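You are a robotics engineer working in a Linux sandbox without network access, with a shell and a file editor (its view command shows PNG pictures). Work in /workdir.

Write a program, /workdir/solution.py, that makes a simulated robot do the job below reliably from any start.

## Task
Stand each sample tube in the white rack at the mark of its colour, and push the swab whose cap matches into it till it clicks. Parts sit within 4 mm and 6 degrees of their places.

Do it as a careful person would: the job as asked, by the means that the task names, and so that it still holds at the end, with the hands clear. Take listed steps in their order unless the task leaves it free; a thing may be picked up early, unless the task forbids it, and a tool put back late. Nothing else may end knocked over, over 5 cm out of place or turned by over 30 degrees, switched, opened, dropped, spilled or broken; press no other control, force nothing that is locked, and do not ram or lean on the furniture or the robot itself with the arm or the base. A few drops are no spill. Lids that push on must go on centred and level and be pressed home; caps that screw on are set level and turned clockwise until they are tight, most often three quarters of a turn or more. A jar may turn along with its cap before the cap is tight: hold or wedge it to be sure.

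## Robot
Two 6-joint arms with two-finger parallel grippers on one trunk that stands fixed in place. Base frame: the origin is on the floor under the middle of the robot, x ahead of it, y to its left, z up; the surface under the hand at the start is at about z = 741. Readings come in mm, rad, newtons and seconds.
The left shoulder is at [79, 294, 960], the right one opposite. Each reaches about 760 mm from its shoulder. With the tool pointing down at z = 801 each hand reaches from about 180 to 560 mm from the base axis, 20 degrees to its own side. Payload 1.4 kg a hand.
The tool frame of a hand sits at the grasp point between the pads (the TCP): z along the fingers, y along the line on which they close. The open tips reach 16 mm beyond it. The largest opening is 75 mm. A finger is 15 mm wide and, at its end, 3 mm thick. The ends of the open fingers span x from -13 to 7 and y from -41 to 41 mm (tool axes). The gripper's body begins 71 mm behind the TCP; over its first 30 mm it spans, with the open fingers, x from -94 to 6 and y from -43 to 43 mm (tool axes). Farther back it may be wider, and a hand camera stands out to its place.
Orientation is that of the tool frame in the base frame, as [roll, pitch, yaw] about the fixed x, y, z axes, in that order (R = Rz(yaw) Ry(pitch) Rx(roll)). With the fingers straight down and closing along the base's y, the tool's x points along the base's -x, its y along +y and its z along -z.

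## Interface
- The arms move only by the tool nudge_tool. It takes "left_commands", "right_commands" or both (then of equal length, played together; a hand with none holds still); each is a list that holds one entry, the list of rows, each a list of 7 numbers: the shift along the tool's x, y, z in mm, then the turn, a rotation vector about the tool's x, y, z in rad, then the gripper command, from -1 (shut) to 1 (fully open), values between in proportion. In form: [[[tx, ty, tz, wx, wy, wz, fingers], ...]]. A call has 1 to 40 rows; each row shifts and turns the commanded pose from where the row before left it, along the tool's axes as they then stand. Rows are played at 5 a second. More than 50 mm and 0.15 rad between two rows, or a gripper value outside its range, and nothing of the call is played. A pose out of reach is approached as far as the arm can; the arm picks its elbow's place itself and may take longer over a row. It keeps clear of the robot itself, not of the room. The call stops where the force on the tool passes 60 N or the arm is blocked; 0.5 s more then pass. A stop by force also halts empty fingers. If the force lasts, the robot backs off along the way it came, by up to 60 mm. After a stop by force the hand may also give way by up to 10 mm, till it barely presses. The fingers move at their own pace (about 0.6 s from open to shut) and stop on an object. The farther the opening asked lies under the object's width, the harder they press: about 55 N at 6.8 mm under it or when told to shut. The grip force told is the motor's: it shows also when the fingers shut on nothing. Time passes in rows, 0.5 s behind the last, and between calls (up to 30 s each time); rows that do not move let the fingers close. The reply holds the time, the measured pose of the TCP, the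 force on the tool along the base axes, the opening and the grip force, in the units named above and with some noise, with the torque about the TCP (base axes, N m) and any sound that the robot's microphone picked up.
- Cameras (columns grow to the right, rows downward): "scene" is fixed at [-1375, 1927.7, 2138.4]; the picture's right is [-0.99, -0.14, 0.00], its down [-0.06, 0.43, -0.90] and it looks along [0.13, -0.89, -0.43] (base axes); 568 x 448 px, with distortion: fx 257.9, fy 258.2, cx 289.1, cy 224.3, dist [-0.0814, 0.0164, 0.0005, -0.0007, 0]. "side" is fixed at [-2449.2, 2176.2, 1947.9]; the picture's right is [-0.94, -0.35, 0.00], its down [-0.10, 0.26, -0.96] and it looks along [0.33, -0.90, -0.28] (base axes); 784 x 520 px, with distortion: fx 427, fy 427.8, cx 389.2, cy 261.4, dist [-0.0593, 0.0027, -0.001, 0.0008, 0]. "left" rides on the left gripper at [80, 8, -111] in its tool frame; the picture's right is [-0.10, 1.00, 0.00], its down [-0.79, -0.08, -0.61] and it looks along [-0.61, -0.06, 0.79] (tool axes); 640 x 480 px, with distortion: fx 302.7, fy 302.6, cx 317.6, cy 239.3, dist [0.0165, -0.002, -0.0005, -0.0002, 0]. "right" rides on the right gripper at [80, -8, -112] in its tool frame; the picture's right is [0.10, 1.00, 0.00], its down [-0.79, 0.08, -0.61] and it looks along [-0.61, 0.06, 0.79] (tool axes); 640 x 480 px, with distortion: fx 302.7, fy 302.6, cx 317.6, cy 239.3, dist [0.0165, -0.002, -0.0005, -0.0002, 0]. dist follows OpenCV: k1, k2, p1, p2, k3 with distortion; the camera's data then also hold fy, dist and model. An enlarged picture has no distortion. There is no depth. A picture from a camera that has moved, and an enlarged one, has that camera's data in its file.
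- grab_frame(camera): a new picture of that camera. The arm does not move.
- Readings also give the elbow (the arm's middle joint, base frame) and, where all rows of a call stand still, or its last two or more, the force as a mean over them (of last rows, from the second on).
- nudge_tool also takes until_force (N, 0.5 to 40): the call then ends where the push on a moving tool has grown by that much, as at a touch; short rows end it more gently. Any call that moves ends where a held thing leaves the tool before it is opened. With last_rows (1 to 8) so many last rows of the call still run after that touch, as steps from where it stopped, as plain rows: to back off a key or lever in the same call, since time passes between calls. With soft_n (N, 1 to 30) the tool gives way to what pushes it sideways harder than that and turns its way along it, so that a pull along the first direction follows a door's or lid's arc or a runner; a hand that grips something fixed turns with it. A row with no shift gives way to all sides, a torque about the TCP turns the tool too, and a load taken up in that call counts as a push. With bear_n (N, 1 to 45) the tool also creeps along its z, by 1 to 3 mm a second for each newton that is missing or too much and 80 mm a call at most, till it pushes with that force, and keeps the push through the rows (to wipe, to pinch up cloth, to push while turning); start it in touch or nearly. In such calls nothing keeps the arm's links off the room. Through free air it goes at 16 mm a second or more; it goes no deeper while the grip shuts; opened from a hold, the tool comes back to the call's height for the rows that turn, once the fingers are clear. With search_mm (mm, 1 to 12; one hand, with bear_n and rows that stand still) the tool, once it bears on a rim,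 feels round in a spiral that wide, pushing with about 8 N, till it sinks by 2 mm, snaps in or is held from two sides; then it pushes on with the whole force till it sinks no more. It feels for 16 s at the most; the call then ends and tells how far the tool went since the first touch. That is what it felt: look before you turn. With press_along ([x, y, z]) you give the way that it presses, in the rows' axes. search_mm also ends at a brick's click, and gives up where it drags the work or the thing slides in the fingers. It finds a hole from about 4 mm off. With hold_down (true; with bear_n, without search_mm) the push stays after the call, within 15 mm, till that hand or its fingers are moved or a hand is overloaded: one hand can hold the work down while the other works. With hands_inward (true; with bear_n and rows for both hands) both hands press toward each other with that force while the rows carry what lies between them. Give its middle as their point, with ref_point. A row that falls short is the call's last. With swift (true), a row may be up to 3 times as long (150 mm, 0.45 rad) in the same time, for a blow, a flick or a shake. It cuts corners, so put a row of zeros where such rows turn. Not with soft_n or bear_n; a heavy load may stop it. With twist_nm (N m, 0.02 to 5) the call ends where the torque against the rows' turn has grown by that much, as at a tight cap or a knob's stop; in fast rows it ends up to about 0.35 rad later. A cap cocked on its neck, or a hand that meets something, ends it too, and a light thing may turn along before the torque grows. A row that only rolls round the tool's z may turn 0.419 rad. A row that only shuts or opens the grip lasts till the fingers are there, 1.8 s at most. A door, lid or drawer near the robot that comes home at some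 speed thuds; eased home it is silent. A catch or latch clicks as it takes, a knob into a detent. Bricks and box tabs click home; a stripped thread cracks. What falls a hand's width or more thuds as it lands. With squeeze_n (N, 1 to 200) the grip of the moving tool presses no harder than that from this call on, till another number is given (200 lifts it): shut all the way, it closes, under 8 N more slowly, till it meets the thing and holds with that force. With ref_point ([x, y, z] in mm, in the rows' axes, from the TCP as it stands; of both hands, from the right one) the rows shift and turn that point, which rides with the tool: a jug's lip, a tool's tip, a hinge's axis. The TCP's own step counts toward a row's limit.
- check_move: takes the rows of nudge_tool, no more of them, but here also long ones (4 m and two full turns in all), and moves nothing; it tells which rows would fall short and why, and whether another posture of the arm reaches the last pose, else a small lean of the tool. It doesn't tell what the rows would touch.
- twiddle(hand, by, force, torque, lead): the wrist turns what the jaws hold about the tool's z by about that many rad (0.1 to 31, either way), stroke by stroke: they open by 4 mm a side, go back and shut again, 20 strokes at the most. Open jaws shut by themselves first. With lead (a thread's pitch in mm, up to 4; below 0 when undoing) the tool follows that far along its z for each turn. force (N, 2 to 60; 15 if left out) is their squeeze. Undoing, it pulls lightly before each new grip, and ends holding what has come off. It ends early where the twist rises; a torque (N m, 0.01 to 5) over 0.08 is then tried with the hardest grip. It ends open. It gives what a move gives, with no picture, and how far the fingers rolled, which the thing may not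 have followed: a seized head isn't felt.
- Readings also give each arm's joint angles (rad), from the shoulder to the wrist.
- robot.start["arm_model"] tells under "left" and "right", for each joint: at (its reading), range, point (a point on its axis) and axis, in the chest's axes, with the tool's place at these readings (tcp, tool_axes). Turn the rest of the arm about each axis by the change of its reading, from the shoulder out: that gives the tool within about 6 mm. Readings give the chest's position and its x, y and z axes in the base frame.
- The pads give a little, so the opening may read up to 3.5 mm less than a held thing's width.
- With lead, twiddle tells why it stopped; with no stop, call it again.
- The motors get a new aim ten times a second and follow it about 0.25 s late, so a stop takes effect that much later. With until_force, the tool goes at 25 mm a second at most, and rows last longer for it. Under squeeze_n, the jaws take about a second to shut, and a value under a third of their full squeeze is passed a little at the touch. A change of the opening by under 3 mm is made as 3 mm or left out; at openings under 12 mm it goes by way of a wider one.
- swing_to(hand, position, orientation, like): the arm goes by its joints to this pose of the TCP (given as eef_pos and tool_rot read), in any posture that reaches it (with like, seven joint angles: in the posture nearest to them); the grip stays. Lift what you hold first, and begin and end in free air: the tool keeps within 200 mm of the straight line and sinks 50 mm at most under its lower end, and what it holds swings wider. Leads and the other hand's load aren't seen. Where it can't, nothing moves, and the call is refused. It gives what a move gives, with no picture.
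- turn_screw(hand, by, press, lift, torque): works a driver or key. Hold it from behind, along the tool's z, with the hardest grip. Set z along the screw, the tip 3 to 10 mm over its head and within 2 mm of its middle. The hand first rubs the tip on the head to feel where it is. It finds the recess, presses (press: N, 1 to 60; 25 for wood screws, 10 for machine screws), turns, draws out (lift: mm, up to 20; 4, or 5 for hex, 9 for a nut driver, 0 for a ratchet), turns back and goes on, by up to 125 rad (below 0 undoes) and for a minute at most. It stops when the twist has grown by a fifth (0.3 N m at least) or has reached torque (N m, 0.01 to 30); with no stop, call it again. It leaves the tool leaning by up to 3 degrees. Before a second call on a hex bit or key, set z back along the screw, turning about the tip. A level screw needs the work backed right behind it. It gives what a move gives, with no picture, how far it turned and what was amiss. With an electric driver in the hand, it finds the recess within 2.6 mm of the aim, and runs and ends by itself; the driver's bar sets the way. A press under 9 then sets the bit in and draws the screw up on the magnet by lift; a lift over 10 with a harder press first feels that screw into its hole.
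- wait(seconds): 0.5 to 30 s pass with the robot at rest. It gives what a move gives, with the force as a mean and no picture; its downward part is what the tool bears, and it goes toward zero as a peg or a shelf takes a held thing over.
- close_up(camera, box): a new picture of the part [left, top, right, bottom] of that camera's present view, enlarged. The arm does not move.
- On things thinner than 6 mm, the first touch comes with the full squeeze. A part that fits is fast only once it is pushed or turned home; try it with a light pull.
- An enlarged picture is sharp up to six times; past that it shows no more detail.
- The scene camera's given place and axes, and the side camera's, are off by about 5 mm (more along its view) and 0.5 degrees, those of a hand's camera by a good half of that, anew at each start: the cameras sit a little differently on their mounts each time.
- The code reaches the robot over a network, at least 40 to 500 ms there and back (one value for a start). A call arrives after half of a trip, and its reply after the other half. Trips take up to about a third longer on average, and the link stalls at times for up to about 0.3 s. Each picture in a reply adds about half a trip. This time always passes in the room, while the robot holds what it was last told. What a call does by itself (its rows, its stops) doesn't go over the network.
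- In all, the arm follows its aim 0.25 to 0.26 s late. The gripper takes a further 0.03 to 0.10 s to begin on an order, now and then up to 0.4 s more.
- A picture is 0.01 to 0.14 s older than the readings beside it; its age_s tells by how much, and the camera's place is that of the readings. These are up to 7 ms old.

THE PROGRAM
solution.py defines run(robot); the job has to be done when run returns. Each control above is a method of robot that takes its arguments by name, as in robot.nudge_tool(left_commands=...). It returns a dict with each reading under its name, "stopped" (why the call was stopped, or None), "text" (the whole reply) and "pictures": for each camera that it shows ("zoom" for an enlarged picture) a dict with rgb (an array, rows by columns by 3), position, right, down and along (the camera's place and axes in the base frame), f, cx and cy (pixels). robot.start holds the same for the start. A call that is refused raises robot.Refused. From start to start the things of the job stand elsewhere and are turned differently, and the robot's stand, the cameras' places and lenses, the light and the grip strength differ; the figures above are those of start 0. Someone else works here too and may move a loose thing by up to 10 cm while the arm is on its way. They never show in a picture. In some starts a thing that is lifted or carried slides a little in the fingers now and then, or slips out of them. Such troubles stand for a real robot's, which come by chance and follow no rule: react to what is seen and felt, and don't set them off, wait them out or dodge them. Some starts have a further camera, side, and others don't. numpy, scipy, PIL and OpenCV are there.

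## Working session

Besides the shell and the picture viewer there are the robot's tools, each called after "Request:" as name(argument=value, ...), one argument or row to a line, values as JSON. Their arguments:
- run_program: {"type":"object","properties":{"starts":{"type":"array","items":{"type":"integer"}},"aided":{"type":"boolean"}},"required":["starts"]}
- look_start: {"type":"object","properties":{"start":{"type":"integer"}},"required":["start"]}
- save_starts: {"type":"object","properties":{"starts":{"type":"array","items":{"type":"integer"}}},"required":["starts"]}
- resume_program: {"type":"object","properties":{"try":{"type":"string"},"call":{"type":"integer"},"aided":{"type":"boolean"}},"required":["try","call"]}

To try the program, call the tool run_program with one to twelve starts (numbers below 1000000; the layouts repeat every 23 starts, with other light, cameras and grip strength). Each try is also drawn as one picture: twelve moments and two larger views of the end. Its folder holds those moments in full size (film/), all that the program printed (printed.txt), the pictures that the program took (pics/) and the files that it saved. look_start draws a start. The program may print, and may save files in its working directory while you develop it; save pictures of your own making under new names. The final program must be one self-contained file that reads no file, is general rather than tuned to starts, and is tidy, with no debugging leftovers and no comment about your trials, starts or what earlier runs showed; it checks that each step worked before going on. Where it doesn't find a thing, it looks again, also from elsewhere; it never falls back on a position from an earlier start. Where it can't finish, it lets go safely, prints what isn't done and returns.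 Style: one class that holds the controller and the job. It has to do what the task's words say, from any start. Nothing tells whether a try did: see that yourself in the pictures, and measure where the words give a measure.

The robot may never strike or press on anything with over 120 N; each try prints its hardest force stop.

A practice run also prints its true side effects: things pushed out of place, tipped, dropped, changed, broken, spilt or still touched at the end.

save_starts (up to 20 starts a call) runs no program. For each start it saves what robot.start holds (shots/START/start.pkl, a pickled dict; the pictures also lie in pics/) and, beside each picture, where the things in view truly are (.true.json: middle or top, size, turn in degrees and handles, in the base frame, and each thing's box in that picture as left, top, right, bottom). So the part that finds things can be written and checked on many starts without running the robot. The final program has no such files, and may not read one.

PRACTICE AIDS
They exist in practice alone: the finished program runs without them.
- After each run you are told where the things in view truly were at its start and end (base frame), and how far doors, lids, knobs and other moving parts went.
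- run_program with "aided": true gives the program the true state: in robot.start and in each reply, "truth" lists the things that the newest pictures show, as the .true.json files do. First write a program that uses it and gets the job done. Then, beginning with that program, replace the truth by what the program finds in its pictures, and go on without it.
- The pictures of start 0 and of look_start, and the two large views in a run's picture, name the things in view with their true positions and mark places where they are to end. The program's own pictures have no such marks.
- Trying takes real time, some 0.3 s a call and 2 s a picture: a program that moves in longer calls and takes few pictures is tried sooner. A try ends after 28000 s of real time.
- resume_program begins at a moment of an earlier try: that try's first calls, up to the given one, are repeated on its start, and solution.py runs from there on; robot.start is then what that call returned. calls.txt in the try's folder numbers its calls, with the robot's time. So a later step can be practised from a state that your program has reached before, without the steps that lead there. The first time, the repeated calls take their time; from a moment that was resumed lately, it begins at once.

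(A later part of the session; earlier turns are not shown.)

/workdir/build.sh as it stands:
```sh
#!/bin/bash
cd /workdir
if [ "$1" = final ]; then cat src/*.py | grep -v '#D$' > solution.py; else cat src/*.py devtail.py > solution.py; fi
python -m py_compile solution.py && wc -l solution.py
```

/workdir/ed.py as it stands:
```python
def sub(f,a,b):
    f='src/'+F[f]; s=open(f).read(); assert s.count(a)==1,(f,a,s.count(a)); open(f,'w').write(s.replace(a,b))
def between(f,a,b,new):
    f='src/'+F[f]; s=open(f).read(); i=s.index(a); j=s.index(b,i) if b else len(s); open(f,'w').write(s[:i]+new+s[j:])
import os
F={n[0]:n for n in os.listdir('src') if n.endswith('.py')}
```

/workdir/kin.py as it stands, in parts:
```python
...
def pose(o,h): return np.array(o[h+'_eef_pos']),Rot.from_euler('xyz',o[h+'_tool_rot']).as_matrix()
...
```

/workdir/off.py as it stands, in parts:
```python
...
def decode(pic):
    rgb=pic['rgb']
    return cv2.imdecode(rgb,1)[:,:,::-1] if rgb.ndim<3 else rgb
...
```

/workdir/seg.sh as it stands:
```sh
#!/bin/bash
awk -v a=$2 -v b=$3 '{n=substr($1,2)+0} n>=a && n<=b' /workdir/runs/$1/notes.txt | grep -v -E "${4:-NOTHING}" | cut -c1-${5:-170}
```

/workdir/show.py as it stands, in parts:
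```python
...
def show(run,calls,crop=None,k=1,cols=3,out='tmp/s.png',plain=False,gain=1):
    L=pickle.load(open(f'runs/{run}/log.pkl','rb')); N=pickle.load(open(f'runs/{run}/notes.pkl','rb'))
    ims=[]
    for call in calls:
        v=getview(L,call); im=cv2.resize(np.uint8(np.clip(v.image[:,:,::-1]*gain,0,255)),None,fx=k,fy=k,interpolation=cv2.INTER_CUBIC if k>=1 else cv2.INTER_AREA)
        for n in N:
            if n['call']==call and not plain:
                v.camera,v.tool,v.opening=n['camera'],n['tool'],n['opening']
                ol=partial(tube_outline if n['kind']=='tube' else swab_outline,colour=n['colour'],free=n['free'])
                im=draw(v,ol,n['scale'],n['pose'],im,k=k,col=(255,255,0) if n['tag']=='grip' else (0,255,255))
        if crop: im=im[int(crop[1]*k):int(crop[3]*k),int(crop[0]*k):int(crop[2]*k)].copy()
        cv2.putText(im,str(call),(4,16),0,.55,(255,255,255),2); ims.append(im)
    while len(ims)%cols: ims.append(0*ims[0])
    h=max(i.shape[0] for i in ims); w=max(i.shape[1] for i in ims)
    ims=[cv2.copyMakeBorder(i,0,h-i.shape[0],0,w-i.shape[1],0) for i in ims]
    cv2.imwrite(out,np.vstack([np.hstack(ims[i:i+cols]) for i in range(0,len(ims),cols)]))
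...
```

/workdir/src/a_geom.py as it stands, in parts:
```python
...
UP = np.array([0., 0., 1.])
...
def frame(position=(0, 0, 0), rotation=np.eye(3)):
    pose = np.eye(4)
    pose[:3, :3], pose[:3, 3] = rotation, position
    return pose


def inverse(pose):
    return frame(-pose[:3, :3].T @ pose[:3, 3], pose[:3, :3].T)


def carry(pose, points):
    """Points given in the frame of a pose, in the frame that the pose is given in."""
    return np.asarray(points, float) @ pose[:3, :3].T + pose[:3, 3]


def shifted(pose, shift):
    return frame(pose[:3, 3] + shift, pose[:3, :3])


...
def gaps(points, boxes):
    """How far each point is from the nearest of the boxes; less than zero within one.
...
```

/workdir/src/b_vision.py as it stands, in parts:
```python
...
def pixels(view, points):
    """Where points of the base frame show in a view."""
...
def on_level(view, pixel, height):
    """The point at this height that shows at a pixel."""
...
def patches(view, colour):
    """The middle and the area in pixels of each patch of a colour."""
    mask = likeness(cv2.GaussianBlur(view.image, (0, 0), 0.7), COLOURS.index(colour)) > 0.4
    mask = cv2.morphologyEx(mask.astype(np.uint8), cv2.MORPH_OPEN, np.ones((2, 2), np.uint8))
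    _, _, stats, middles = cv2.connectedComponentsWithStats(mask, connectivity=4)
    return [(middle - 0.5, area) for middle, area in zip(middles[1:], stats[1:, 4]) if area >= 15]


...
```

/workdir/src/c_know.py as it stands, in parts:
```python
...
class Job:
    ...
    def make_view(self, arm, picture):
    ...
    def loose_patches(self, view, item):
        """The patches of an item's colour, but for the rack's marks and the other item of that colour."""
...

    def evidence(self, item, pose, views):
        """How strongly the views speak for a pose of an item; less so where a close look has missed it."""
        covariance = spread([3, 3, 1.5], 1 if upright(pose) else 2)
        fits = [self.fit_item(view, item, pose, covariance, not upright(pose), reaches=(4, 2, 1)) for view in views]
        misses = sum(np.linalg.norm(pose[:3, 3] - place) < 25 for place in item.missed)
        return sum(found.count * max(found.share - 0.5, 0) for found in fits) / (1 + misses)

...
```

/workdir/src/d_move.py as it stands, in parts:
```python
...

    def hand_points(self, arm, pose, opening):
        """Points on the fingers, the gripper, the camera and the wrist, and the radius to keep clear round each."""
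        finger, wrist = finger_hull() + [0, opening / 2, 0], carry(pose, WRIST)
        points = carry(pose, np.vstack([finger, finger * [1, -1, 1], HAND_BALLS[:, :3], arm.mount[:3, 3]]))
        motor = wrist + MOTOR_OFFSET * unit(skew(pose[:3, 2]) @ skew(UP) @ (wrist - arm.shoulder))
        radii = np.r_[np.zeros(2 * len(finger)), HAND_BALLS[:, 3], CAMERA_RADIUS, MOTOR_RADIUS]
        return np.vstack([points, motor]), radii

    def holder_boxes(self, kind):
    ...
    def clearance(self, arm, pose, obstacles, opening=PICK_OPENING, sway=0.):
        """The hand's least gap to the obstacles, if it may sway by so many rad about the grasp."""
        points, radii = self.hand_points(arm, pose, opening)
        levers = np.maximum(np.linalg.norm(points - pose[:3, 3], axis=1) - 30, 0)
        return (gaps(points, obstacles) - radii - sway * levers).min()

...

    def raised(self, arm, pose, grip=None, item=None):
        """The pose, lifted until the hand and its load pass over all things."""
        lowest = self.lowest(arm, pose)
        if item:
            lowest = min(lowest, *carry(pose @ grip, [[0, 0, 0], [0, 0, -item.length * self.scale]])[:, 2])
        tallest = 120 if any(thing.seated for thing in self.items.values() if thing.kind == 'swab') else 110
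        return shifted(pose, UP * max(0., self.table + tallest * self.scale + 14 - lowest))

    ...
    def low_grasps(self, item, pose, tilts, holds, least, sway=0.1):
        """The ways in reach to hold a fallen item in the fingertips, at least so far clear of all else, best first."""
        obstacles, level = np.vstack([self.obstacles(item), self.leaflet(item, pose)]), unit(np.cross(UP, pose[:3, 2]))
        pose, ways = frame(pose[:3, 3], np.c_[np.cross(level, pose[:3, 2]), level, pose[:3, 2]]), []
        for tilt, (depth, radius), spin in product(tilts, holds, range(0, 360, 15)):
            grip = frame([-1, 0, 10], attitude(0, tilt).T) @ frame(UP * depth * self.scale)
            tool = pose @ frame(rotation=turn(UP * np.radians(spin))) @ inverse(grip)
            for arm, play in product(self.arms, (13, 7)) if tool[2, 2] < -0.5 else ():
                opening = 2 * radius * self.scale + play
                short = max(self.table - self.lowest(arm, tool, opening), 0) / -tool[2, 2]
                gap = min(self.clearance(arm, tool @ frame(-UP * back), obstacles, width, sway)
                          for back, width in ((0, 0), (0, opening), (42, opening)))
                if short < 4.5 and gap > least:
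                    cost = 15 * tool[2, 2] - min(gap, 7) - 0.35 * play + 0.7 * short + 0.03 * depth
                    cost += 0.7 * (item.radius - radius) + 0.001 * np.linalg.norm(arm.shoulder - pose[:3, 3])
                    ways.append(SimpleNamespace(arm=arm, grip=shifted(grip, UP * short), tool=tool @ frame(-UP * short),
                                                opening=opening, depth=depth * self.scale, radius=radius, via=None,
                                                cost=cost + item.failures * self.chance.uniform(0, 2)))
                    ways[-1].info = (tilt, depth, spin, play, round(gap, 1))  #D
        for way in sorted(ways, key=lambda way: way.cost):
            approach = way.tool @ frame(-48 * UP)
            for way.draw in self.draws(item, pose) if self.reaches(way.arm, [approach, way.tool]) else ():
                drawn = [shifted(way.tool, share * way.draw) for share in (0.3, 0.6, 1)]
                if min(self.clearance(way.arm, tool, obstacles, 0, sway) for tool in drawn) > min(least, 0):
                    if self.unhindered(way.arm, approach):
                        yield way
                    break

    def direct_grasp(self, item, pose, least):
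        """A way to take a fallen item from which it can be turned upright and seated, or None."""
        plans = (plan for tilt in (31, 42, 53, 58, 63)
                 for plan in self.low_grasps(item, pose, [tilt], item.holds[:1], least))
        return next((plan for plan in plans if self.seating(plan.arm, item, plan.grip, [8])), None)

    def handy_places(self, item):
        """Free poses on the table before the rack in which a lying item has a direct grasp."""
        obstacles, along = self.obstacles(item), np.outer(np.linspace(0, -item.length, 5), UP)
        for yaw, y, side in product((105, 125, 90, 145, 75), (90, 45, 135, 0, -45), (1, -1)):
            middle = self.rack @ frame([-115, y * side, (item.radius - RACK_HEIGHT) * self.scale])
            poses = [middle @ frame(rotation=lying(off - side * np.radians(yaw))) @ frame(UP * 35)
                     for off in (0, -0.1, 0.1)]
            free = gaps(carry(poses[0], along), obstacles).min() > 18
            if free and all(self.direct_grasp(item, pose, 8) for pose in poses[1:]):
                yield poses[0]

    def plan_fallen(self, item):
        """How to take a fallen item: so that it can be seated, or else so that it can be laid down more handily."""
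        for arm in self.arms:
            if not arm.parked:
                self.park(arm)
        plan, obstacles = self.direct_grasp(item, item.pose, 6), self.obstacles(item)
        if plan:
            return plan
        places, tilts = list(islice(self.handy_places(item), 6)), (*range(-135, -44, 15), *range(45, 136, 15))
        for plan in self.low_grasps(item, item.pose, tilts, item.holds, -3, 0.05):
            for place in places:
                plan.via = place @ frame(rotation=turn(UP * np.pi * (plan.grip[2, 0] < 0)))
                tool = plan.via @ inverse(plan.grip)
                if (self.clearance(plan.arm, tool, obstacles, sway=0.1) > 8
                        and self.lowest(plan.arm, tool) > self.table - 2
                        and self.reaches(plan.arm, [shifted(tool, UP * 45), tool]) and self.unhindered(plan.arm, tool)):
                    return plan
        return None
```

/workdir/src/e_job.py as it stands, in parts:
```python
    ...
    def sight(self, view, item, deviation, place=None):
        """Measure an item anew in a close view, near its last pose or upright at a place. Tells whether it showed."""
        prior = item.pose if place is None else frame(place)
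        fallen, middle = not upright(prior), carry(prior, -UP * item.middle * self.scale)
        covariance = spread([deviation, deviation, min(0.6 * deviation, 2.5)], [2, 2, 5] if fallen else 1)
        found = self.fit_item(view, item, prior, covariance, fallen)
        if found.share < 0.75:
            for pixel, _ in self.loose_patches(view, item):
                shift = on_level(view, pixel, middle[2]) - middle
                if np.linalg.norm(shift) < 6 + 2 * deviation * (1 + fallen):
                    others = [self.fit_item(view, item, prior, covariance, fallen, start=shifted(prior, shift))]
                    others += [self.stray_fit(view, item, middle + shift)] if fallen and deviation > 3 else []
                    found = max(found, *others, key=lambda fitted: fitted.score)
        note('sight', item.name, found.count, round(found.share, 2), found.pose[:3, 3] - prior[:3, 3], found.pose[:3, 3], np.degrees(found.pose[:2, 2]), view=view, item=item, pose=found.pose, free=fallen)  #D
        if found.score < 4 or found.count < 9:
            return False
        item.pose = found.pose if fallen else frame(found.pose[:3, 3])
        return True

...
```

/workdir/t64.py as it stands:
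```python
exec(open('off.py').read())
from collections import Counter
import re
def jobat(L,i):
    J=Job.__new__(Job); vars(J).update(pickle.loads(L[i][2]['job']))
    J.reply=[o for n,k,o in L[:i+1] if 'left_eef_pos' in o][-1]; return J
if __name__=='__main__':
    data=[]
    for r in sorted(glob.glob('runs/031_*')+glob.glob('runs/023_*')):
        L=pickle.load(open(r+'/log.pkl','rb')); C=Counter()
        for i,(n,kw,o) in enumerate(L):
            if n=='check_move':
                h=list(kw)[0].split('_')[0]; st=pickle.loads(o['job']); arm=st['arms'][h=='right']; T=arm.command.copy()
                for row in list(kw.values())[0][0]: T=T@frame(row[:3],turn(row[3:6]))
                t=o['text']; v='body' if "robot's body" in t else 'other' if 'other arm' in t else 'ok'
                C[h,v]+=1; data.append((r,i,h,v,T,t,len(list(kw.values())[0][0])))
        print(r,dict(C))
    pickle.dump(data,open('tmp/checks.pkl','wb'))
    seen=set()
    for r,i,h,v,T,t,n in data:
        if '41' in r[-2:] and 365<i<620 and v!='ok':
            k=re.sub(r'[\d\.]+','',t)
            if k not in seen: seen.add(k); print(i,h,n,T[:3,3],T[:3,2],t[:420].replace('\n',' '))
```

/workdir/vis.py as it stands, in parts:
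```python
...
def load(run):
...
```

```bash
cd /workdir && cat > p2.py <<'EOF'
from ed import *
sub('d','''    def hand_points(self, arm, pose, opening):
        """Points on the fingers, the gripper, the camera and the wrist, and the radius to keep clear round each."""
''','''    def hand_points(self, arm, pose, opening, sway):
        """Points on the hand, and the radius to keep clear round each if it may sway by so many rad about the grasp."""
''')
sub('d','''        return np.vstack([points, motor]), radii
''','''        points = np.vstack([points, motor])
        return points, radii + sway * np.maximum(np.linalg.norm(points - pose[:3, 3], axis=1) - 30, 0)
''')
between('d','''        """The hand's least gap to the obstacles, if''','    def raised(','''        """The hand's least gap to the obstacles."""
        points, radii = self.hand_points(arm, pose, opening, sway)
        return (gaps(points, obstacles) - radii).min()

    def lowest(self, arm, pose, opening=0., sway=0.):
        points, radii = self.hand_points(arm, pose, opening, sway)
        return (points[:, 2] - radii).min()

''')
sub('d','self.lowest(arm, tool, opening), 0)','self.lowest(arm, tool, opening, 0.11), 0)')
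sub('d','self.lowest(plan.arm, tool) > self.table - 2','self.lowest(plan.arm, tool, sway=0.1) > self.table - 2')
sub('d','''            if free and all(self.direct''','''            elsewhere = np.linalg.norm((poses[0] - item.pose)[:3, 3]) > 20
            if free and elsewhere and all(self.direct''')
sub('d','''        plan, obstacles = self.direct_grasp(item, item.pose, 6), self.obstacles(item)
''','''        item.pose = self.rested(item, item.pose, UP)
        plan, obstacles = self.direct_grasp(item, item.pose, 6), self.obstacles(item)
''')
sub('c','''    def evidence(self, item, pose, views):''','''    def rested(self, item, pose, ray):
        """The pose, slid along a ray towards the table if it lies flat there: one view tells a distance poorly."""
        height = carry(pose, -UP * item.middle * self.scale)[2] - self.table - item.radius * self.scale - 2
        return shifted(pose, -0.75 * height * ray / ray[2]) if abs(pose[2, 2]) < 0.15 and height < 13 else pose

    def evidence(self, item, pose, views):''')
sub('e','''        item.pose = found.pose if fallen else frame(found.pose[:3, 3])
''','''        ray = (found.pose - view.camera)[:3, 3]
        item.pose = self.rested(item, found.pose, ray) if fallen else frame(found.pose[:3, 3])
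''')
EOF
python p2.py; ./build.sh; grep -n grab runs/033_start59/calls.txt | awk -F: '{print $2}' | awk '$1>80&&$1<460{printf $1" "}'; echo; grep -n grab runs/033_start60/calls.txt | awk -F: '{print $2}' | awk '$1>518&&$1<1020{printf $1" "}'; ./seg.sh 033_start59 80 182 'reply|settle' 150; ./seg.sh 033_start59 307 460 'reply|settle' 150
```

```text
1406 solution.py
83 86 89 94 99 102 105 110 113 118 123 128 133 136 186 189 220 223 226 229 232 235 238 249 252 283 286 310 313 316 319 322 325 328 
522 525 528 531 534 537 540 545 548 553 558 561 564 567 595 598 601 606 611 616 619 624 627 [80 133s] TROUBLE finish purple tube True
[80 133s] LOST purple tube 0.0
[86 141s] store purple tube 0 False 0
[89 145s] store purple tube 0 False 0
[94 155s] store purple tube 0 False 0
[99 165s] store purple tube 0 False 0
[102 170s] store purple tube 0 False 0
[105 174s] store purple tube 0 False 0
[110 186s] store purple tube 0 False 0
[113 190s] store purple tube 0 False 0
[118 200s] store purple tube 0 False 0
[123 209s] store purple tube 0 False 0
[128 216s] store purple tube 0 False 0
[133 223s] store purple tube 0 False 0
[136 226s] store purple tube 0 False 0
[138 226s] PICK red tube left 25 False -2 
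[143 235s] sight red tube 45 0.96 [-3.25  4.98 -1.05] [483.58 384.39 819.35] [-0.31 -0.17]
[147 240s] sight red tube 47 1.0 [-0.43  0.99  0.01] [483.15 385.38 819.37] [-0.16  0.04]
[151 249s] grip red tube 43 0.96 1 [ -7.55   0.13 -10.21] lean [24.89 -0.03] w 15.0
[156 256s] grip red tube 45 1.0 1 [ -7.45   0.15 -10.37] lean [24.84  0.02] w 15.0
[156 256s] over 20 [-0.67 -0.89 24.11] [  0.95 506.21 146.09 767.29]
[159 260s] grip red tube 44 0.98 1 [ -7.46   0.2  -10.37] lean [24.82  0.08] w 15.0
[159 260s] over 4 [0.91 1.04 3.93] [  0.95 506.33 145.95 767.4 ]
[162 263s] grip red tube 44 0.98 1 [ -7.45   0.2  -10.38] lean [24.84  0.08] w 15.0
[162 263s] over 4 [0.07 1.52 3.4 ] [  0.95 506.2  146.36 767.45]
[166 268s] grip red tube 44 0.98 1 [ -7.47   0.2  -10.35] lean [24.86  0.09] w 15.0
[166 268s] over 4 [-1.11 -0.42  4.91] [  0.95 506.17 146.48 767.39]
[168 272s] grip red tube 18 0.95 1 [ -6.9    0.31 -11.15] lean [23.96  0.44] w 15.0
[168 272s] in [  0.37  -1.01 -30.2 ] -31.82419337974659
[171 276s] sight red tube 44 0.94 [-0.22 -0.12  0.66] [498.81 231.44 821.31] [ 0.25 -0.12]
[173 276s] PICK green tube left 25 False -5 
[176 280s] sight green tube 38 0.81 [-1.74  5.19  0.07] [520.39 400.2  819.51] [-0.08 -0.02]
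[180 286s] sight green tube 44 0.94 [-0.36  0.54  0.02] [520.03 400.74 819.53] [-0.17  0.03]
[307 475s] TROUBLE finish yellow tube True
[307 475s] LOST yellow tube 0.0
[313 483s] store yellow tube 6 (array([508.87, -70.09, 795.86]), array([ 0.01, -0.  ,  1.  ])) 5
[316 489s] store yellow tube 5 (array([660.82,  17.99, 783.61]), array([ 0.01, -0.  ,  1.  ])) 9
[319 496s] store yellow tube 8 (array([560.14,  -1.59, 789.56]), array([-0.88, -0.46,  0.13])) 14
[322 506s] store yellow tube 9 (array([614.09,  50.67, 804.48]), array([ 0.88, -0.47, -0.06])) 7
[325 513s] store yellow tube 10 (array([589.42,  68.46, 820.39]), array([-0.53,  0.35,  0.77])) 6
[328 521s] store yellow tube 14 (array([696.79, -22.9 , 730.51]), array([ 0.6 , -0.65, -0.46])) 15
[356 533s] TROUBLE no plan yellow tube
[365 533s] PICK blue swab right 43 False 35 
[368 549s] sight blue swab 31 0.97 [ 0.01  6.3  -1.82] [518.27 -72.5  832.09] [0.21 0.11]
[371 553s] sight blue swab 28 0.88 [-0.39 -0.4  -0.28] [517.88 -72.9  831.81] [0.48 0.31]
[375 562s] grip blue swab 34 0.77 5 [-9.23  0.39  1.91] lean [44.68 -0.68] w 15.0
[379 566s] grip blue swab 40 0.91 1 [-7.15 -0.06 -2.64] lean [42.89 -1.12] w 14.6
[379 566s] sight blue tube 38 0.81 [ 0.6  -0.36 -0.13] [511.13 104.13 820.08] [0.38 0.42]
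[383 573s] grip blue swab 39 0.89 89 [-7.06 -0.03 -3.08] lean [42.46 -1.09] w 14.6
[383 573s] sight blue tube 39 0.85 [-0.17 -0.57  0.36] [509.88 103.56 819.99] [ 0.08 -0.22]
[383 573s] over 30 [-24.74  -9.23  13.14] [-0.17 -0.57  0.36]
[386 577s] grip blue swab 38 0.86 1 [-7.18  0.05 -2.97] lean [42.68 -1.  ] w 14.6
[386 577s] sight blue tube 27 0.87 [ 0.09 -0.53  0.34] [509.97 103.04 820.34] [ 0.64 -0.18]
[386 577s] over 0 [0.4  0.74 5.68] [-0.08 -1.1   0.7 ]
[387 579s] dip [ -0.37  -0.21 -11.15] [-0.1, 0.1, 2.6]
[390 583s] grip blue swab 18 0.9 1 [-7.54  0.21 -2.6 ] lean [44.11 -0.4 ] w 14.6
[390 583s] sight blue tube 40 0.85 [ 0.08 -0.23 -0.16] [510.02 103.85 819.34] [ 0.48 -0.1 ]
[395 590s] grip blue swab 19 0.95 1 [-7.33  0.43 -2.4 ] lean [41.38 -0.15] w 14.6
[395 590s] sight blue tube 38 0.81 [-0.72 -0.28  2.12] [509.32 103.97 821.5 ] [0.22 0.27]
[395 590s] plug [ 4.88  2.15 -0.89] [-1.61  0.53] [-2.4, -1.5, 3.3]
[395 590s] TROUBLE plug
[397 592s] grip blue swab 19 0.95 1 [-7.61  0.44 -2.52] lean [44.48  0.01] w 14.6
[397 592s] sight blue tube 38 0.81 [ 1.62  0.38 -0.18] [511.74 104.95 819.13] [1.22 0.36]
[403 601s] grip blue swab 18 0.9 1 [-7.36  0.56 -2.41] lean [41.41  0.35] w 14.6
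[403 601s] sight blue tube 37 0.79 [-0.39  0.09  2.43] [509.71 104.56 821.99] [0.76 0.42]
[403 601s] plug [ 5.27  2.37 -1.17] [-1.05  1.53] [-0.6, 0.4, 1.5]
[403 601s] TROUBLE plug
[405 603s] grip blue swab 18 0.9 1 [-7.94  0.19 -2.23] lean [44.92 -0.64] w 14.6
[405 603s] sight blue tube 36 0.77 [1.84 0.42 0.41] [512.1  104.52 820.06] [1.97 0.56]
[412 613s] grip blue swab 19 0.95 1 [-8.27  0.23 -1.98] lean [46.86 -0.49] w 14.6
[412 613s] sight blue tube 38 0.81 [ 4.6   1.93 -0.34] [514.88 106.3  819.23] [3.44 1.47]
[412 613s] plug [2.14 2.19 8.45] [4.41 2.9 ] [-1.6, -2.1, 9.6]
[412 613s] TROUBLE plug
[414 615s] grip blue swab 19 0.95 5 [-9.23  0.25 -0.44] lean [48.42 -0.54] w 14.6
[414 615s] sight blue tube 43 0.91 [ 1.79  0.88 -0.2 ] [512.3  105.56 819.36] [1.81 0.82]
[418 621s] grip blue swab 19 0.95 1 [-9.72  0.35  0.56] lean [49.45 -0.06] w 14.6
[418 621s] sight blue tube 39 0.83 [3.76 2.11 0.1 ] [514.83 106.9  819.21] [2.83 1.74]
[418 621s] plug [4.44 1.34 7.64] [5.75 3.27] [3.2, 2.5, 6.3]
[418 621s] TROUBLE plug
[420 623s] grip blue swab 18 0.9 1 [-9.75  0.4   0.52] lean [50.16 -0.06] w 14.6
[420 623s] sight blue tube 41 0.87 [-0.72 -2.39 -0.06] [510.4  102.89 819.04] [-0.01 -1.36]
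[424 628s] grip blue swab 20 1.0 1 [-9.73  0.36  0.53] lean [50.14 -0.12] w 14.6
[424 628s] sight blue tube 38 0.81 [4.09 2.2  0.01] [515.24 107.81 819.  ] [3.19 1.86]
[424 628s] plug [3.54 1.38 7.4 ] [6.53 3.46] [-1.8, -1.7, 6.7]
[424 628s] TROUBLE plug
[426 631s] grip blue swab 19 0.95 5 [-9.71  0.32  0.28] lean [48.59 -0.44] w 14.6
[426 631s] sight blue tube 40 0.85 [-0.39 -0.96 -0.15] [510.95 104.61 818.65] [ 0.6  -0.08]
[432 639s] grip blue swab 19 0.95 89 [-8.18  0.28 -2.05] lean [46.53 -0.39] w 14.6
[432 639s] sight blue tube 36 0.77 [-0.8  -2.06 -0.14] [510.8  103.56 818.35] [ 0.08 -1.14]
[432 639s] plug [-1.45 -0.49  3.17] [3.32 1.24] [1.4, 0.7, 2.1]
[435 644s] sight blue swab 32 1.0 [ 0.13 -0.73  1.03] [511.85 105.36 843.22] [-0.52 -0.09]
[441 644s] PICK red swab left 43 False -1 
[446 660s] sight red swab 29 0.91 [ 3.04  6.83 -0.76] [548.91 -49.68 832.38] [0.77 0.18]
[452 669s] sight red swab 31 0.97 [0.63 2.1  0.04] [549.55 -47.58 832.41] [0.12 0.06]
[459 684s] DROP red swab [549.2 -61.3 965.9] 14 21
[459 684s] TROUBLE finish red swab False
[459 684s] LOST red swab 0.0
```

```bash
cd /workdir && python - <<'EOF'
import glob,re,numpy as np
R=[]
for f in sorted(glob.glob('runs/0[23]*/notes.txt')):
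    for l in open(f):
        w=l.split()
        if len(w)>3 and w[2]=='plug':
            v=np.array(re.findall(r'plug \[([-\d\. ]+)\]',l)[0].split(),float); R.append((np.hypot(*v[:2]),v[2],f[5:-10],w[0]))
a=np.array([r[:2] for r in R]); print(len(a))
print(np.histogram2d(a[:,0],a[:,1],[[0,2,3,4,5,6,8,12,99],[-20,-3,0,2,4,5.5,7,9,12,99]])[0].astype(int))
print([(round(r[0],1),*r[1:]) for r in R if r[0]>4 and r[1]<5.5])
EOF
python show.py 033_start59 "[83,86,102,105,110,113,310,313,316,319,322,325]" "cols=4,k=0.62,plain=True"
```

```text
271
[[ 0 25 96 11  3  2  8  0  0]
 [ 0 42 21  3  0  0  2  3  0]
 [ 0 16  8  3  0  0  4  1  0]
 [ 0  4  7  0  0  0  1  1  0]
 [ 0  4  1  0  0  0  0  0  0]
 [ 0  0  2  1  0  0  0  0  0]
 [ 0  0  0  0  0  0  0  0  0]
 [ 1  0  0  0  0  1  0  0  0]]
[(np.float64(4.2), np.float64(-2.09), '021_start101', '[314'), (np.float64(4.3), np.float64(0.71), '021_start101', '[606'), (np.float64(4.4), np.float64(-0.9), '021_start101', '[652'), (np.float64(4.0), np.float64(1.02), '021_start102', '[664'), (np.float64(12.2), np.float64(-3.19), '022_start115', '[515'), (np.float64(7.8), np.float64(3.07), '022_start115', '[530'), (np.float64(5.4), np.float64(-0.55), '022_start119', '[582'), (np.float64(4.1), np.float64(0.04), '022_start119', '[589'), (np.float64(4.8), np.float64(1.82), '023_start125', '[831'), (np.float64(5.3), np.float64(-2.6), '024_start99', '[271'), (np.float64(6.7), np.float64(1.58), '031_start36', '[823'), (np.float64(6.3), np.float64(1.2), '031_start36', '[831'), (np.float64(4.5), np.float64(-0.27), '031_start36', '[1011'), (np.float64(5.7), np.float64(0.64), '031_start37', '[518'), (np.float64(4.3), np.float64(0.72), '031_start37', '[526'), (np.float64(4.6), np.float64(0.99), '032_start42', '[558'), (np.float64(4.3), np.float64(0.87),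 '033_start45', '[544'), (np.float64(5.3), np.float64(-0.89), '033_start59', '[395'), (np.float64(5.8), np.float64(-1.17), '033_start59', '[403'), (np.float64(4.1), np.float64(-0.11), '033_start59', '[506')]
```

View /workdir/tmp/s.png

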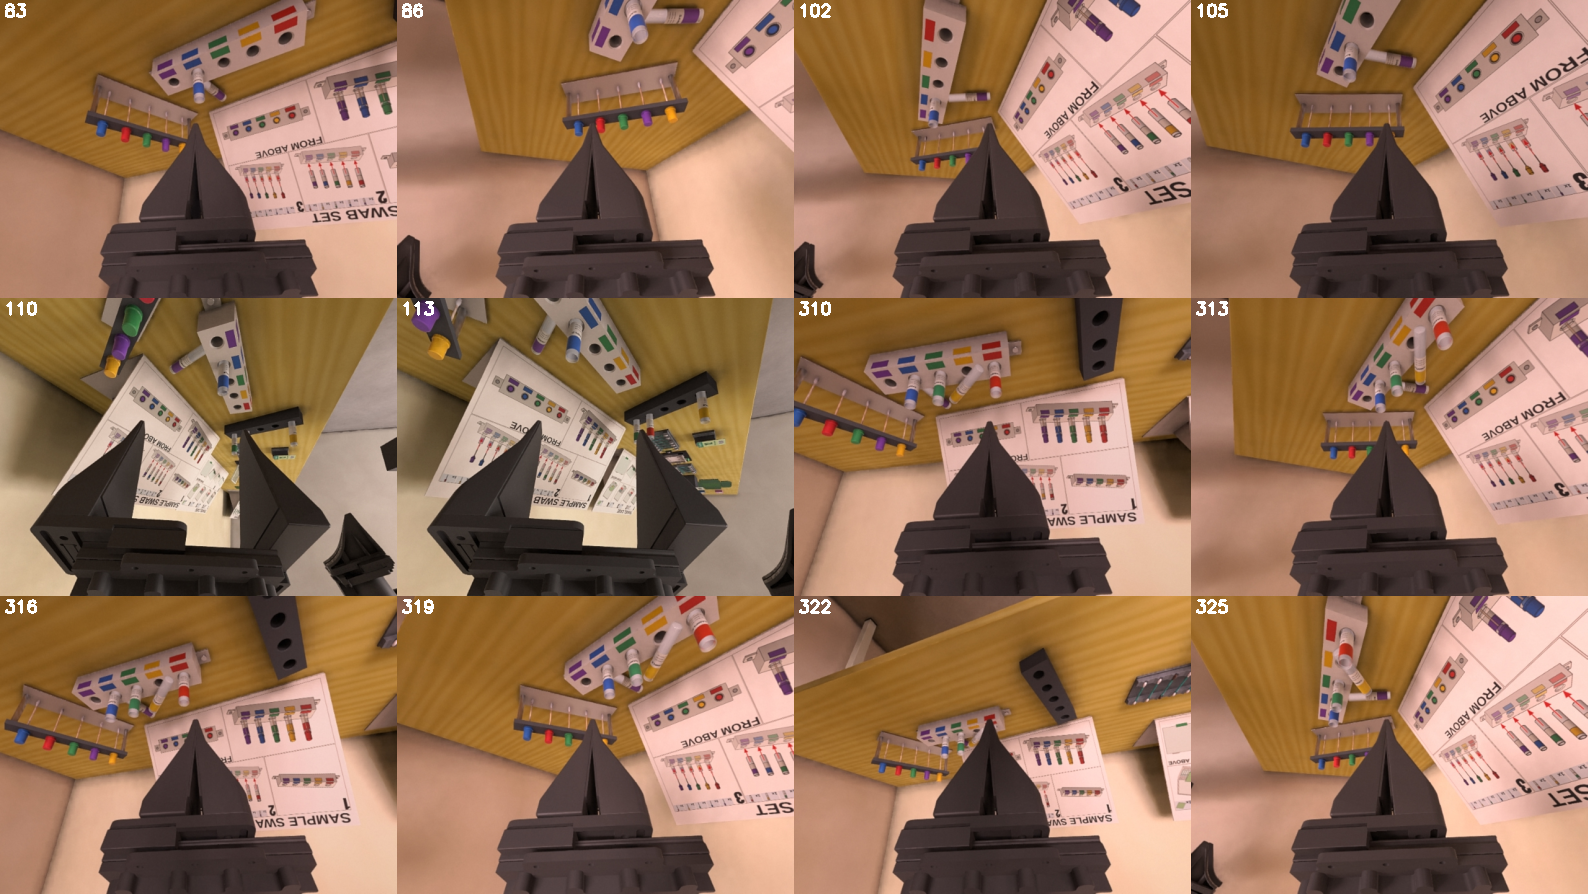

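```bash
cd /workdir && cat src/b_vision.py
```

```text
# ---------------------------------------------------------------- outlines
# An outline is an array with a row for each sample of an edge that shows from the eye:
# its point, the edge's direction, a direction out of the surface that it bounds, and its kind.

def segment(start, end, out, kind, count):
    start, end = np.array(start, float), np.array(end, float)
    share = (np.arange(count)[:, None] + 0.75) / (count + 0.5)
    return np.c_[start + share * (end - start), np.tile(np.r_[unit(end - start), out, kind], (count, 1))]


def flanks(eye, top, bottom, kind, count):
    """Both sides of a cone or cylinder between two (radius, height) pairs."""
    sides = []
    for sign in (-1, 1):
        angle = np.arctan2(eye[1], eye[0]) + sign * np.arccos(min(1, top[0] / np.hypot(*eye[:2])))
        out = np.array([np.cos(angle), np.sin(angle), 0])
        sides.append(segment(top[0] * out + top[1] * UP, bottom[0] * out + bottom[1] * UP, out, kind, count))
    return np.vstack(sides)


def ring(eye, radius, height, out, kind, angles=np.linspace(-1, 1, 7)):
    """An arc of a circle, at angles from its nearest point; out is 1 where the surface lies below it, else -1."""
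    angle = np.arctan2(eye[1], eye[0]) + np.asarray(angles)
    cos, sin, zero = np.cos(angle), np.sin(angle), 0 * angle
    return np.c_[radius * cos, radius * sin, zero + height, -sin, cos, zero, zero, zero, zero + out, zero + kind]


def end(eye, circles, out, kind, count=7):
    """The rim that bounds a rounded end, out of its (radius, height) circles; out is 1 at the top."""
    rise = (eye[2] - circles[0][1]) / np.hypot(*eye[:2])
    radius, height = max(circles, key=lambda circle: circle[0] * abs(rise) + circle[1] * out)
    return ring(eye, radius, height, out, kind, np.linspace(-1, 1, count) * (count - 1) / 6 + np.pi * (rise * out > 0))


def tube_outline(eye, colour, free):
    """A tube's band and label, with the rim of one in a hole and the foot of a free one."""
    kind, band = COLOURS.index(colour), TUBE_RADIUS + 0.05
    edges = [flanks(eye, (band, -6.2), (band, -28), kind, 7), flanks(eye, (8.5, -32), (8.5, -52), ANY, 4),
             ring(eye, band, -6.2, 1, kind), ring(eye, band, -28, -1, kind)]
    if not free:
        return np.vstack(edges + [ring(eye, 8.4, 0, 1, ANY, np.pi + np.linspace(-1.4, 1.4, 11))])
    return np.vstack(edges + [ring(eye, band, -51.9, -1, ANY), flanks(eye, (8.42, -53), (8.42, -87), ANY, 6),
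                              end(eye, [(8.35, -88.1), (6.5, -TUBE_LENGTH)], -1, ANY)])


def swab_outline(eye, colour, free):
    """A swab's cap; of a free one, which no hole hides, also the plug, the stick and the bud."""
    kind, flange = COLOURS.index(colour), 8.64
    edges = [flanks(eye, (CAP_RADIUS, -1.5), (CAP_RADIUS, -17), kind, 6),
             flanks(eye, (flange, -21.3), (flange, -CAP_HEIGHT), kind, 3),
             end(eye, [(CAP_RADIUS, -1.1), (6.53, 0)], 1, ANY, 5)]
    if not free:
        return np.vstack(edges + [ring(eye, flange, -CAP_HEIGHT, -1, kind, np.linspace(-1.2, 1.2, 9))])
    return np.vstack(edges + [ring(eye, flange, -CAP_HEIGHT, -1, kind, (-1.2, -1, -0.8, 0.8, 1, 1.2)),
                              end(eye, [(5.25, -30.6), (3.6, -PLUG_END)], -1, kind, 5),
                              flanks(eye, (STICK_RADIUS, -42), (STICK_RADIUS, -85), ANY, 5),
                              ring(eye, 1.3, -88, 1, PALE, (-0.2, 0, 0.2)),
                              flanks(eye, (2.65, -94), (2.65, -99), ANY, 3),
                              end(eye, [(1.4, -SWAB_LENGTH)], -1, ANY, 3)])


def finger_outline(opening):
    """The ends of both fingers as their own camera sees them, in the tool's frame."""
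    edges = []
    for side in (-1, 1):
        y, out = side * opening / 2, np.array([0., side, 0.])
        edges += [segment((-7.4, y, 14), (-19.8, y, 0), -out, DARK, 6),
                  segment((4.9, y + side * 3.45, 14), (5.9, y + side * 5.45, -2), out, DARK, 6),
                  segment((5.1, y + side * 0.4, 16), (5.1, y + side * 1.8, 16), UP, DARK, 3)]
    return np.vstack(edges)


def rack_outline(eye, order):
    """The marks on the rack's top and front. Its origin is on the middle hole, x to its back."""
    edges = []
    for slot, colour in enumerate(order):
        y, kind = (slot - 2) * HOLE_PITCH, COLOURS.index(colour)
        faces = [((-15, y, 0.2), (-27, y, 0.2), 2), ((-30.2, y, -3.7), (-30.2, y, -18.2), 0)]
        for first, second, normal in faces:
            first, second, side = np.array(first), np.array(second), np.array([0, 14., 0])
            if unit(eye - first)[normal] * (normal - 1) > 0.2:
                across = unit(second - first)
                edges += [segment(first - side, first + side, -across, kind, 6),
                          segment(second - side, second + side, across, kind, 6),
                          segment(first - side, second - side, -unit(side), kind, 4),
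                          segment(first + side, second + side, unit(side), kind, 4)]
    return np.vstack(edges + [np.zeros((0, 10))])


# ---------------------------------------------------------------- pictures

def pixels(view, points):
    """Where points of the base frame show in a view."""
    local = carry(inverse(view.camera), points)
    x = local[..., :2] / np.maximum(local[..., 2:], 1.)
    r2, (k1, k2, p1, p2) = np.minimum((x * x).sum(-1, keepdims=True), 3), view.dist[:4]
    x = x * (1 + k1 * r2 + k2 * r2 * r2 + 2 * x @ [[p2], [p1]]) + r2 * [p2, p1]
    return x * view.focal + view.centre


def on_level(view, pixel, height):
    """The point at this height that shows at a pixel."""
    aim = (pixel - view.centre) / view.focal
    for _ in range(3):
        aim = aim + (pixel - pixels(view, carry(view.camera, 100 * np.r_[aim, 1]))) / view.focal
    ray = view.camera[:3, :3] @ np.r_[aim, 1]
    return view.camera[:3, 3] + ray * (height - view.camera[2, 3]) / min(ray[2], -0.05)


def crossing(first, pixel, second, other):
    """The point between the rays of two views' pixels where they pass closest, and their distance there."""
    eyes = np.array([first.camera[:3, 3], second.camera[:3, 3]])
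    rays = unit([on_level(first, pixel, 0), on_level(second, other, 0)] - eyes)
    points = eyes + rays * np.linalg.lstsq(rays.T * [1, -1], eyes[1] - eyes[0], rcond=None)[0][:, None]
    return points.mean(0), np.linalg.norm(points[0] - points[1])


def in_sight(view, points):
    """Which points lie in the picture and not behind the hand's own gripper."""
    pixel, size = pixels(view, points), view.image.shape[1::-1]
    eye, local = carry(inverse(view.tool), view.camera[:3, 3]), carry(inverse(view.tool), points)
    _, y, z = (eye + (local - eye) * eye[0] / np.maximum(eye[0] - local[:, :1], 1)).T
    aside, back = np.abs(y) - view.opening / 2, 18 - z
    thickness = 6 + 0.3 * back + 0.5 * np.maximum(back - 25, 0)
    finger = (back > 0) & (aside > -1.5 - 0.06 * view.opening) & (aside < thickness)
    hidden = (local[:, 0] < 4) & (finger | (z < -50)) & view.masked
    return ~hidden & (pixel > 4).all(1) & (pixel < np.subtract(size, 5)).all(1)


def likeness(rgb, kind):
    """How well, from 0 to 1, the pixels match a colour. The warm ones have to stand out from wood."""
    hue, saturation, value = cv2.split(cv2.cvtColor(rgb / 255, cv2.COLOR_RGB2HSV))
    if kind == DARK:
        return np.clip((0.42 - value) * 8, 0, 1) * np.clip((0.1 - saturation * value) * 25, 0, 1)
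    width, least = (14, 0.55) if HUES[COLOURS[kind]] < 90 else (30, 0.25)
    off = (hue - HUES[COLOURS[kind]] + 180) % 360 - 180
    return np.exp(-(off / width) ** 2) * np.clip((saturation - least) * 10, 0, 1) * np.clip(value * 20 - 1, 0, 1)


def patches(view, colour):
    """The middle and the area in pixels of each patch of a colour."""
    mask = likeness(cv2.GaussianBlur(view.image, (0, 0), 0.7), COLOURS.index(colour)) > 0.4
    mask = cv2.morphologyEx(mask.astype(np.uint8), cv2.MORPH_OPEN, np.ones((2, 2), np.uint8))
    _, _, stats, middles = cv2.connectedComponentsWithStats(mask, connectivity=4)
    return [(middle - 0.5, area) for middle, area in zip(middles[1:], stats[1:, 4]) if area >= 15]


def find_edges(view, pixel, normal, kind, reach):
    """The offset of the best edge within reach along each normal, and its strength."""
    step = 0.5 * view.zoom ** 0.5
    count = int(reach.max() / step) + 7
    offsets = np.arange(-count, count + 1) * step
    spots = pixel[:, None] + offsets[:, None] * normal[:, None]
    along = (normal[:, ::-1] * [-1, 1])[:, None] * view.zoom ** 0.5
    profile = sum(cv2.remap(view.image, np.float32(spots + side * along), None, cv2.INTER_LINEAR,
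                            borderMode=cv2.BORDER_REPLICATE) for side in (-1, 0, 1)) / 3
    profile = cv2.GaussianBlur(profile, (5, 1), 1.)
    change, offsets = profile[:, 6:-4] - profile[:, 4:-6], offsets[5:-5]
    size = np.linalg.norm(change, axis=2)
    score = size.copy()
    for index in np.unique(kind[kind < PALE]):
        like = likeness(profile[kind == index], index)
        score[kind == index] *= like[:, :-10] * (1 - 0.85 * like[:, 10:])
    score[kind == PALE] = np.maximum(-1.5 * change[kind == PALE, :, 2], 0)
    score *= np.abs(offsets) <= reach[:, None] + step
    nearness = 1 / (1 + (offsets / reach[:, None]) ** 2 * np.where(kind == ANY, 3, 0.5)[:, None])
    rows = np.arange(len(pixel))[:, None]
    best = np.clip((score * nearness).argmax(1), 2, len(offsets) - 3)[:, None]
    peak = np.clip(best - 2 + size[rows, best + np.arange(-2, 3)].argmax(1)[:, None], 1, len(offsets) - 2)
    before, at, after = size[rows, peak + np.arange(-1, 2)].T
    fine = np.clip((before - after) / np.minimum(2 * (before - 2 * at + after), -1e-6), -1, 1)
    return offsets[peak[:, 0]] + step * fine, score[rows, best][:, 0]


def rack_guesses(view, height):
    """Each row of five differently coloured marks, as a rack's pose and its order of colours."""
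    spots = [(colour, on_level(view, middle, height)) for colour in COLOURS
             for middle, area in patches(view, colour) if area < 4000]
    guesses = {}
    for (first, a), (last, b) in permutations(spots, 2):
        step = (b - a) / 4
        if first != last and 0.82 < np.linalg.norm(step) / HOLE_PITCH < 1.2 and np.cross(a, step)[2] > 0:
            near = [min(spots, key=lambda spot: np.linalg.norm(spot[1] - a - slot * step)) for slot in range(5)]
            order = tuple(colour for colour, _ in near)
            if len(set(order)) == 5 and all(np.linalg.norm(near[slot][1] - a - slot * step) < 9 for slot in range(5)):
                back, eye = np.cross(unit(step), UP), view.camera[:3, 3]
                middle = eye + ((a + b) / 2 - eye) * HOLE_PITCH / np.linalg.norm(step)
                guesses[tuple(np.round(middle / 6))] = frame(middle + 21 * back, np.c_[back, unit(step), UP]), order
    return list(guesses.values())


def fit(view, outline, scale, prior, covariance, start=None, reaches=(6, 4, 2.5, 1.5, 1, 0.8)):
    """Fit an outline's pose to a view, looking for its edges within ever fewer mm.

    A seventh unknown takes up how far blur carries all edges outward.
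    Gives the pose, its covariance, the number and share of edges in sight that agree with it, and a score.
    """
    pose, stiffness = prior if start is None else start, block_diag(np.linalg.inv(covariance), 0.25 ** -2)
    for reach in reaches:
        edges = outline(carry(inverse(pose), view.camera[:3, 3]) / scale)
        edges = edges[in_sight(view, carry(pose, scale * edges[:, :3]))]
        if len(edges) < 8:
            return SimpleNamespace(pose=prior, covariance=covariance, count=0, share=0., score=-99.)
        points, kind = carry(pose, scale * edges[:, :3]), edges[:, 9].astype(int)
        pixel = pixels(view, points)
        slope = np.stack([pixels(view, points + 0.1 * axis) - pixel for axis in np.eye(3)], 2) / 0.1
        tangent, out = (np.einsum('nij,nj->ni', slope, edges[:, i:i + 3] @ pose[:3, :3].T) for i in (3, 6))
        normal = unit(tangent[:, ::-1] * [-1, 1])
        normal *= np.where((normal * out).sum(1) < 0, -1, 1)[:, None]
        slope = np.einsum('ni,nij->nj', normal, slope)
        span = np.maximum(reach * np.linalg.norm(slope, axis=1), 1.5)
        offset, strength = find_edges(view, pixel, normal, kind, span)
        jacobian = np.c_[slope, np.cross(points - pose[:3, 3], slope), np.ones(len(slope))]
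        found = strength > 3.5
        trust = found * np.minimum(strength / 10, 1) * ((kind < ANY) | (reach < 3)) / (0.4 ** 2 * view.zoom)
        step, pull = np.zeros(7), stiffness[:, :6] @ twist_to(pose, prior)
        for narrowing in (1, 0.6, 0.35, 0.35):
            weight = trust / (1 + ((offset - jacobian @ step) / (narrowing * span)) ** 2) ** 2
            information = jacobian.T @ (jacobian * weight[:, None]) + stiffness
            step = np.linalg.solve(information, jacobian.T @ (weight * offset) + pull)
        pose = twisted(pose, step[:6])
    agree = found & (np.abs(offset - jacobian @ step) < 0.7 * view.zoom ** 0.5)
    global LAST; LAST = dict(kind=kind, agree=agree, miss=offset - jacobian @ step, bias=step[6], edges=edges, found=found, px=np.linalg.norm(slope, axis=1))  #D
    return SimpleNamespace(pose=pose, covariance=np.linalg.inv(information)[:6, :6], count=agree.sum(),
                           share=agree.mean(), score=agree.sum() - 0.7 * (~agree).sum())
```

```bash
cd /workdir && cat > t75.py <<'EOF'
exec(open('t64.py').read().split("if __name__")[0])
note=lambda *a,**k:None
def vw(L,i):
    J=jobat(L,i+1); J.reply=[o for n,k,o in L[:i+1] if 'left_eef_pos' in o][-1]
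    h=L[i][1]['camera']; pic=dict(L[i][2]['pictures'][h]); pic['rgb']=decode(pic)
    return J,J.make_view(J.arms[h=='right'],pic)
if __name__=='__main__':
  for run,calls,col,mid in (('033_start59',[83,86,102,105,110,113],'purple',[576,101,739]),('033_start60',[522,525,528,531,534,537,540,545,548],'red',[362,171,746])):
    L=pickle.load(open(f'runs/{run}/log.pkl','rb'))
    for i in calls:
        J,v=vw(L,i); it=J.items['tube',col]
        lp=J.loose_patches(v,it)
        out=[]
        for m,a in patches(v,col):
            s=on_level(v,m,mid[2])
            if np.linalg.norm(s-mid)<45: out.append((m.round(),int(a),s.round(),round(a * (carry(inverse(v.camera), s)[2] / v.focal[0] / J.scale) ** 2),any(np.allclose(m,q) for q,_ in lp),cv2.cvtColor(v.image[int(m[1]):int(m[1])+1,int(m[0]):int(m[0])+1]/255,cv2.COLOR_RGB2HSV)[0,0].round(2)))
        print(i,pixels(v,np.array(mid,float)).round(),out)
EOF
python t75.py | sed 's/array//g;s/, dtype=float32//g' | cut -c1-330; python show.py 033_start60 "[522,525,528,531]" "cols=4,k=0.62,plain=True"
```

```text
83 [333. 143.] []
86 [435.  33.] []
102 [282. 161.] []
105 [317. 100.] []
110 [299.  95.] [(([286., 114.]), 55, ([601., 125., 739.]), 84, True, ([298.29,   0.41,   0.33]))]
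113 [230.  48.] [(([228.,  80.]), 120, ([604., 126., 739.]), 145, True, ([298.29,   0.41,   0.34]))]
522 [313.  72.] [(([283.,  82.]), 137, ([363., 140., 746.]), 113, True, ([358.8 ,   0.65,   0.3 ]))]
525 [337. -25.] [(([315.,  19.]), 469, ([359., 139., 746.]), 271, True, ([1.15, 0.68, 0.3 ]))]
528 [406.  78.] [(([378.,  99.]), 93, ([362., 140., 746.]), 85, True, ([0.  , 0.66, 0.29]))]
531 [ 320. -141.] []
534 [246. 143.] [(([222., 149.]), 32, ([363., 140., 746.]), 41, True, ([1.18, 0.66, 0.3 ]))]
537 [308. -28.] []
540 [ 497. -276.] []
545 [282. 203.] [(([293., 189.]), 66, ([361., 132., 746.]), 121, False, ([6.51, 0.67, 0.48]))]
548 [358. 155.] []
```

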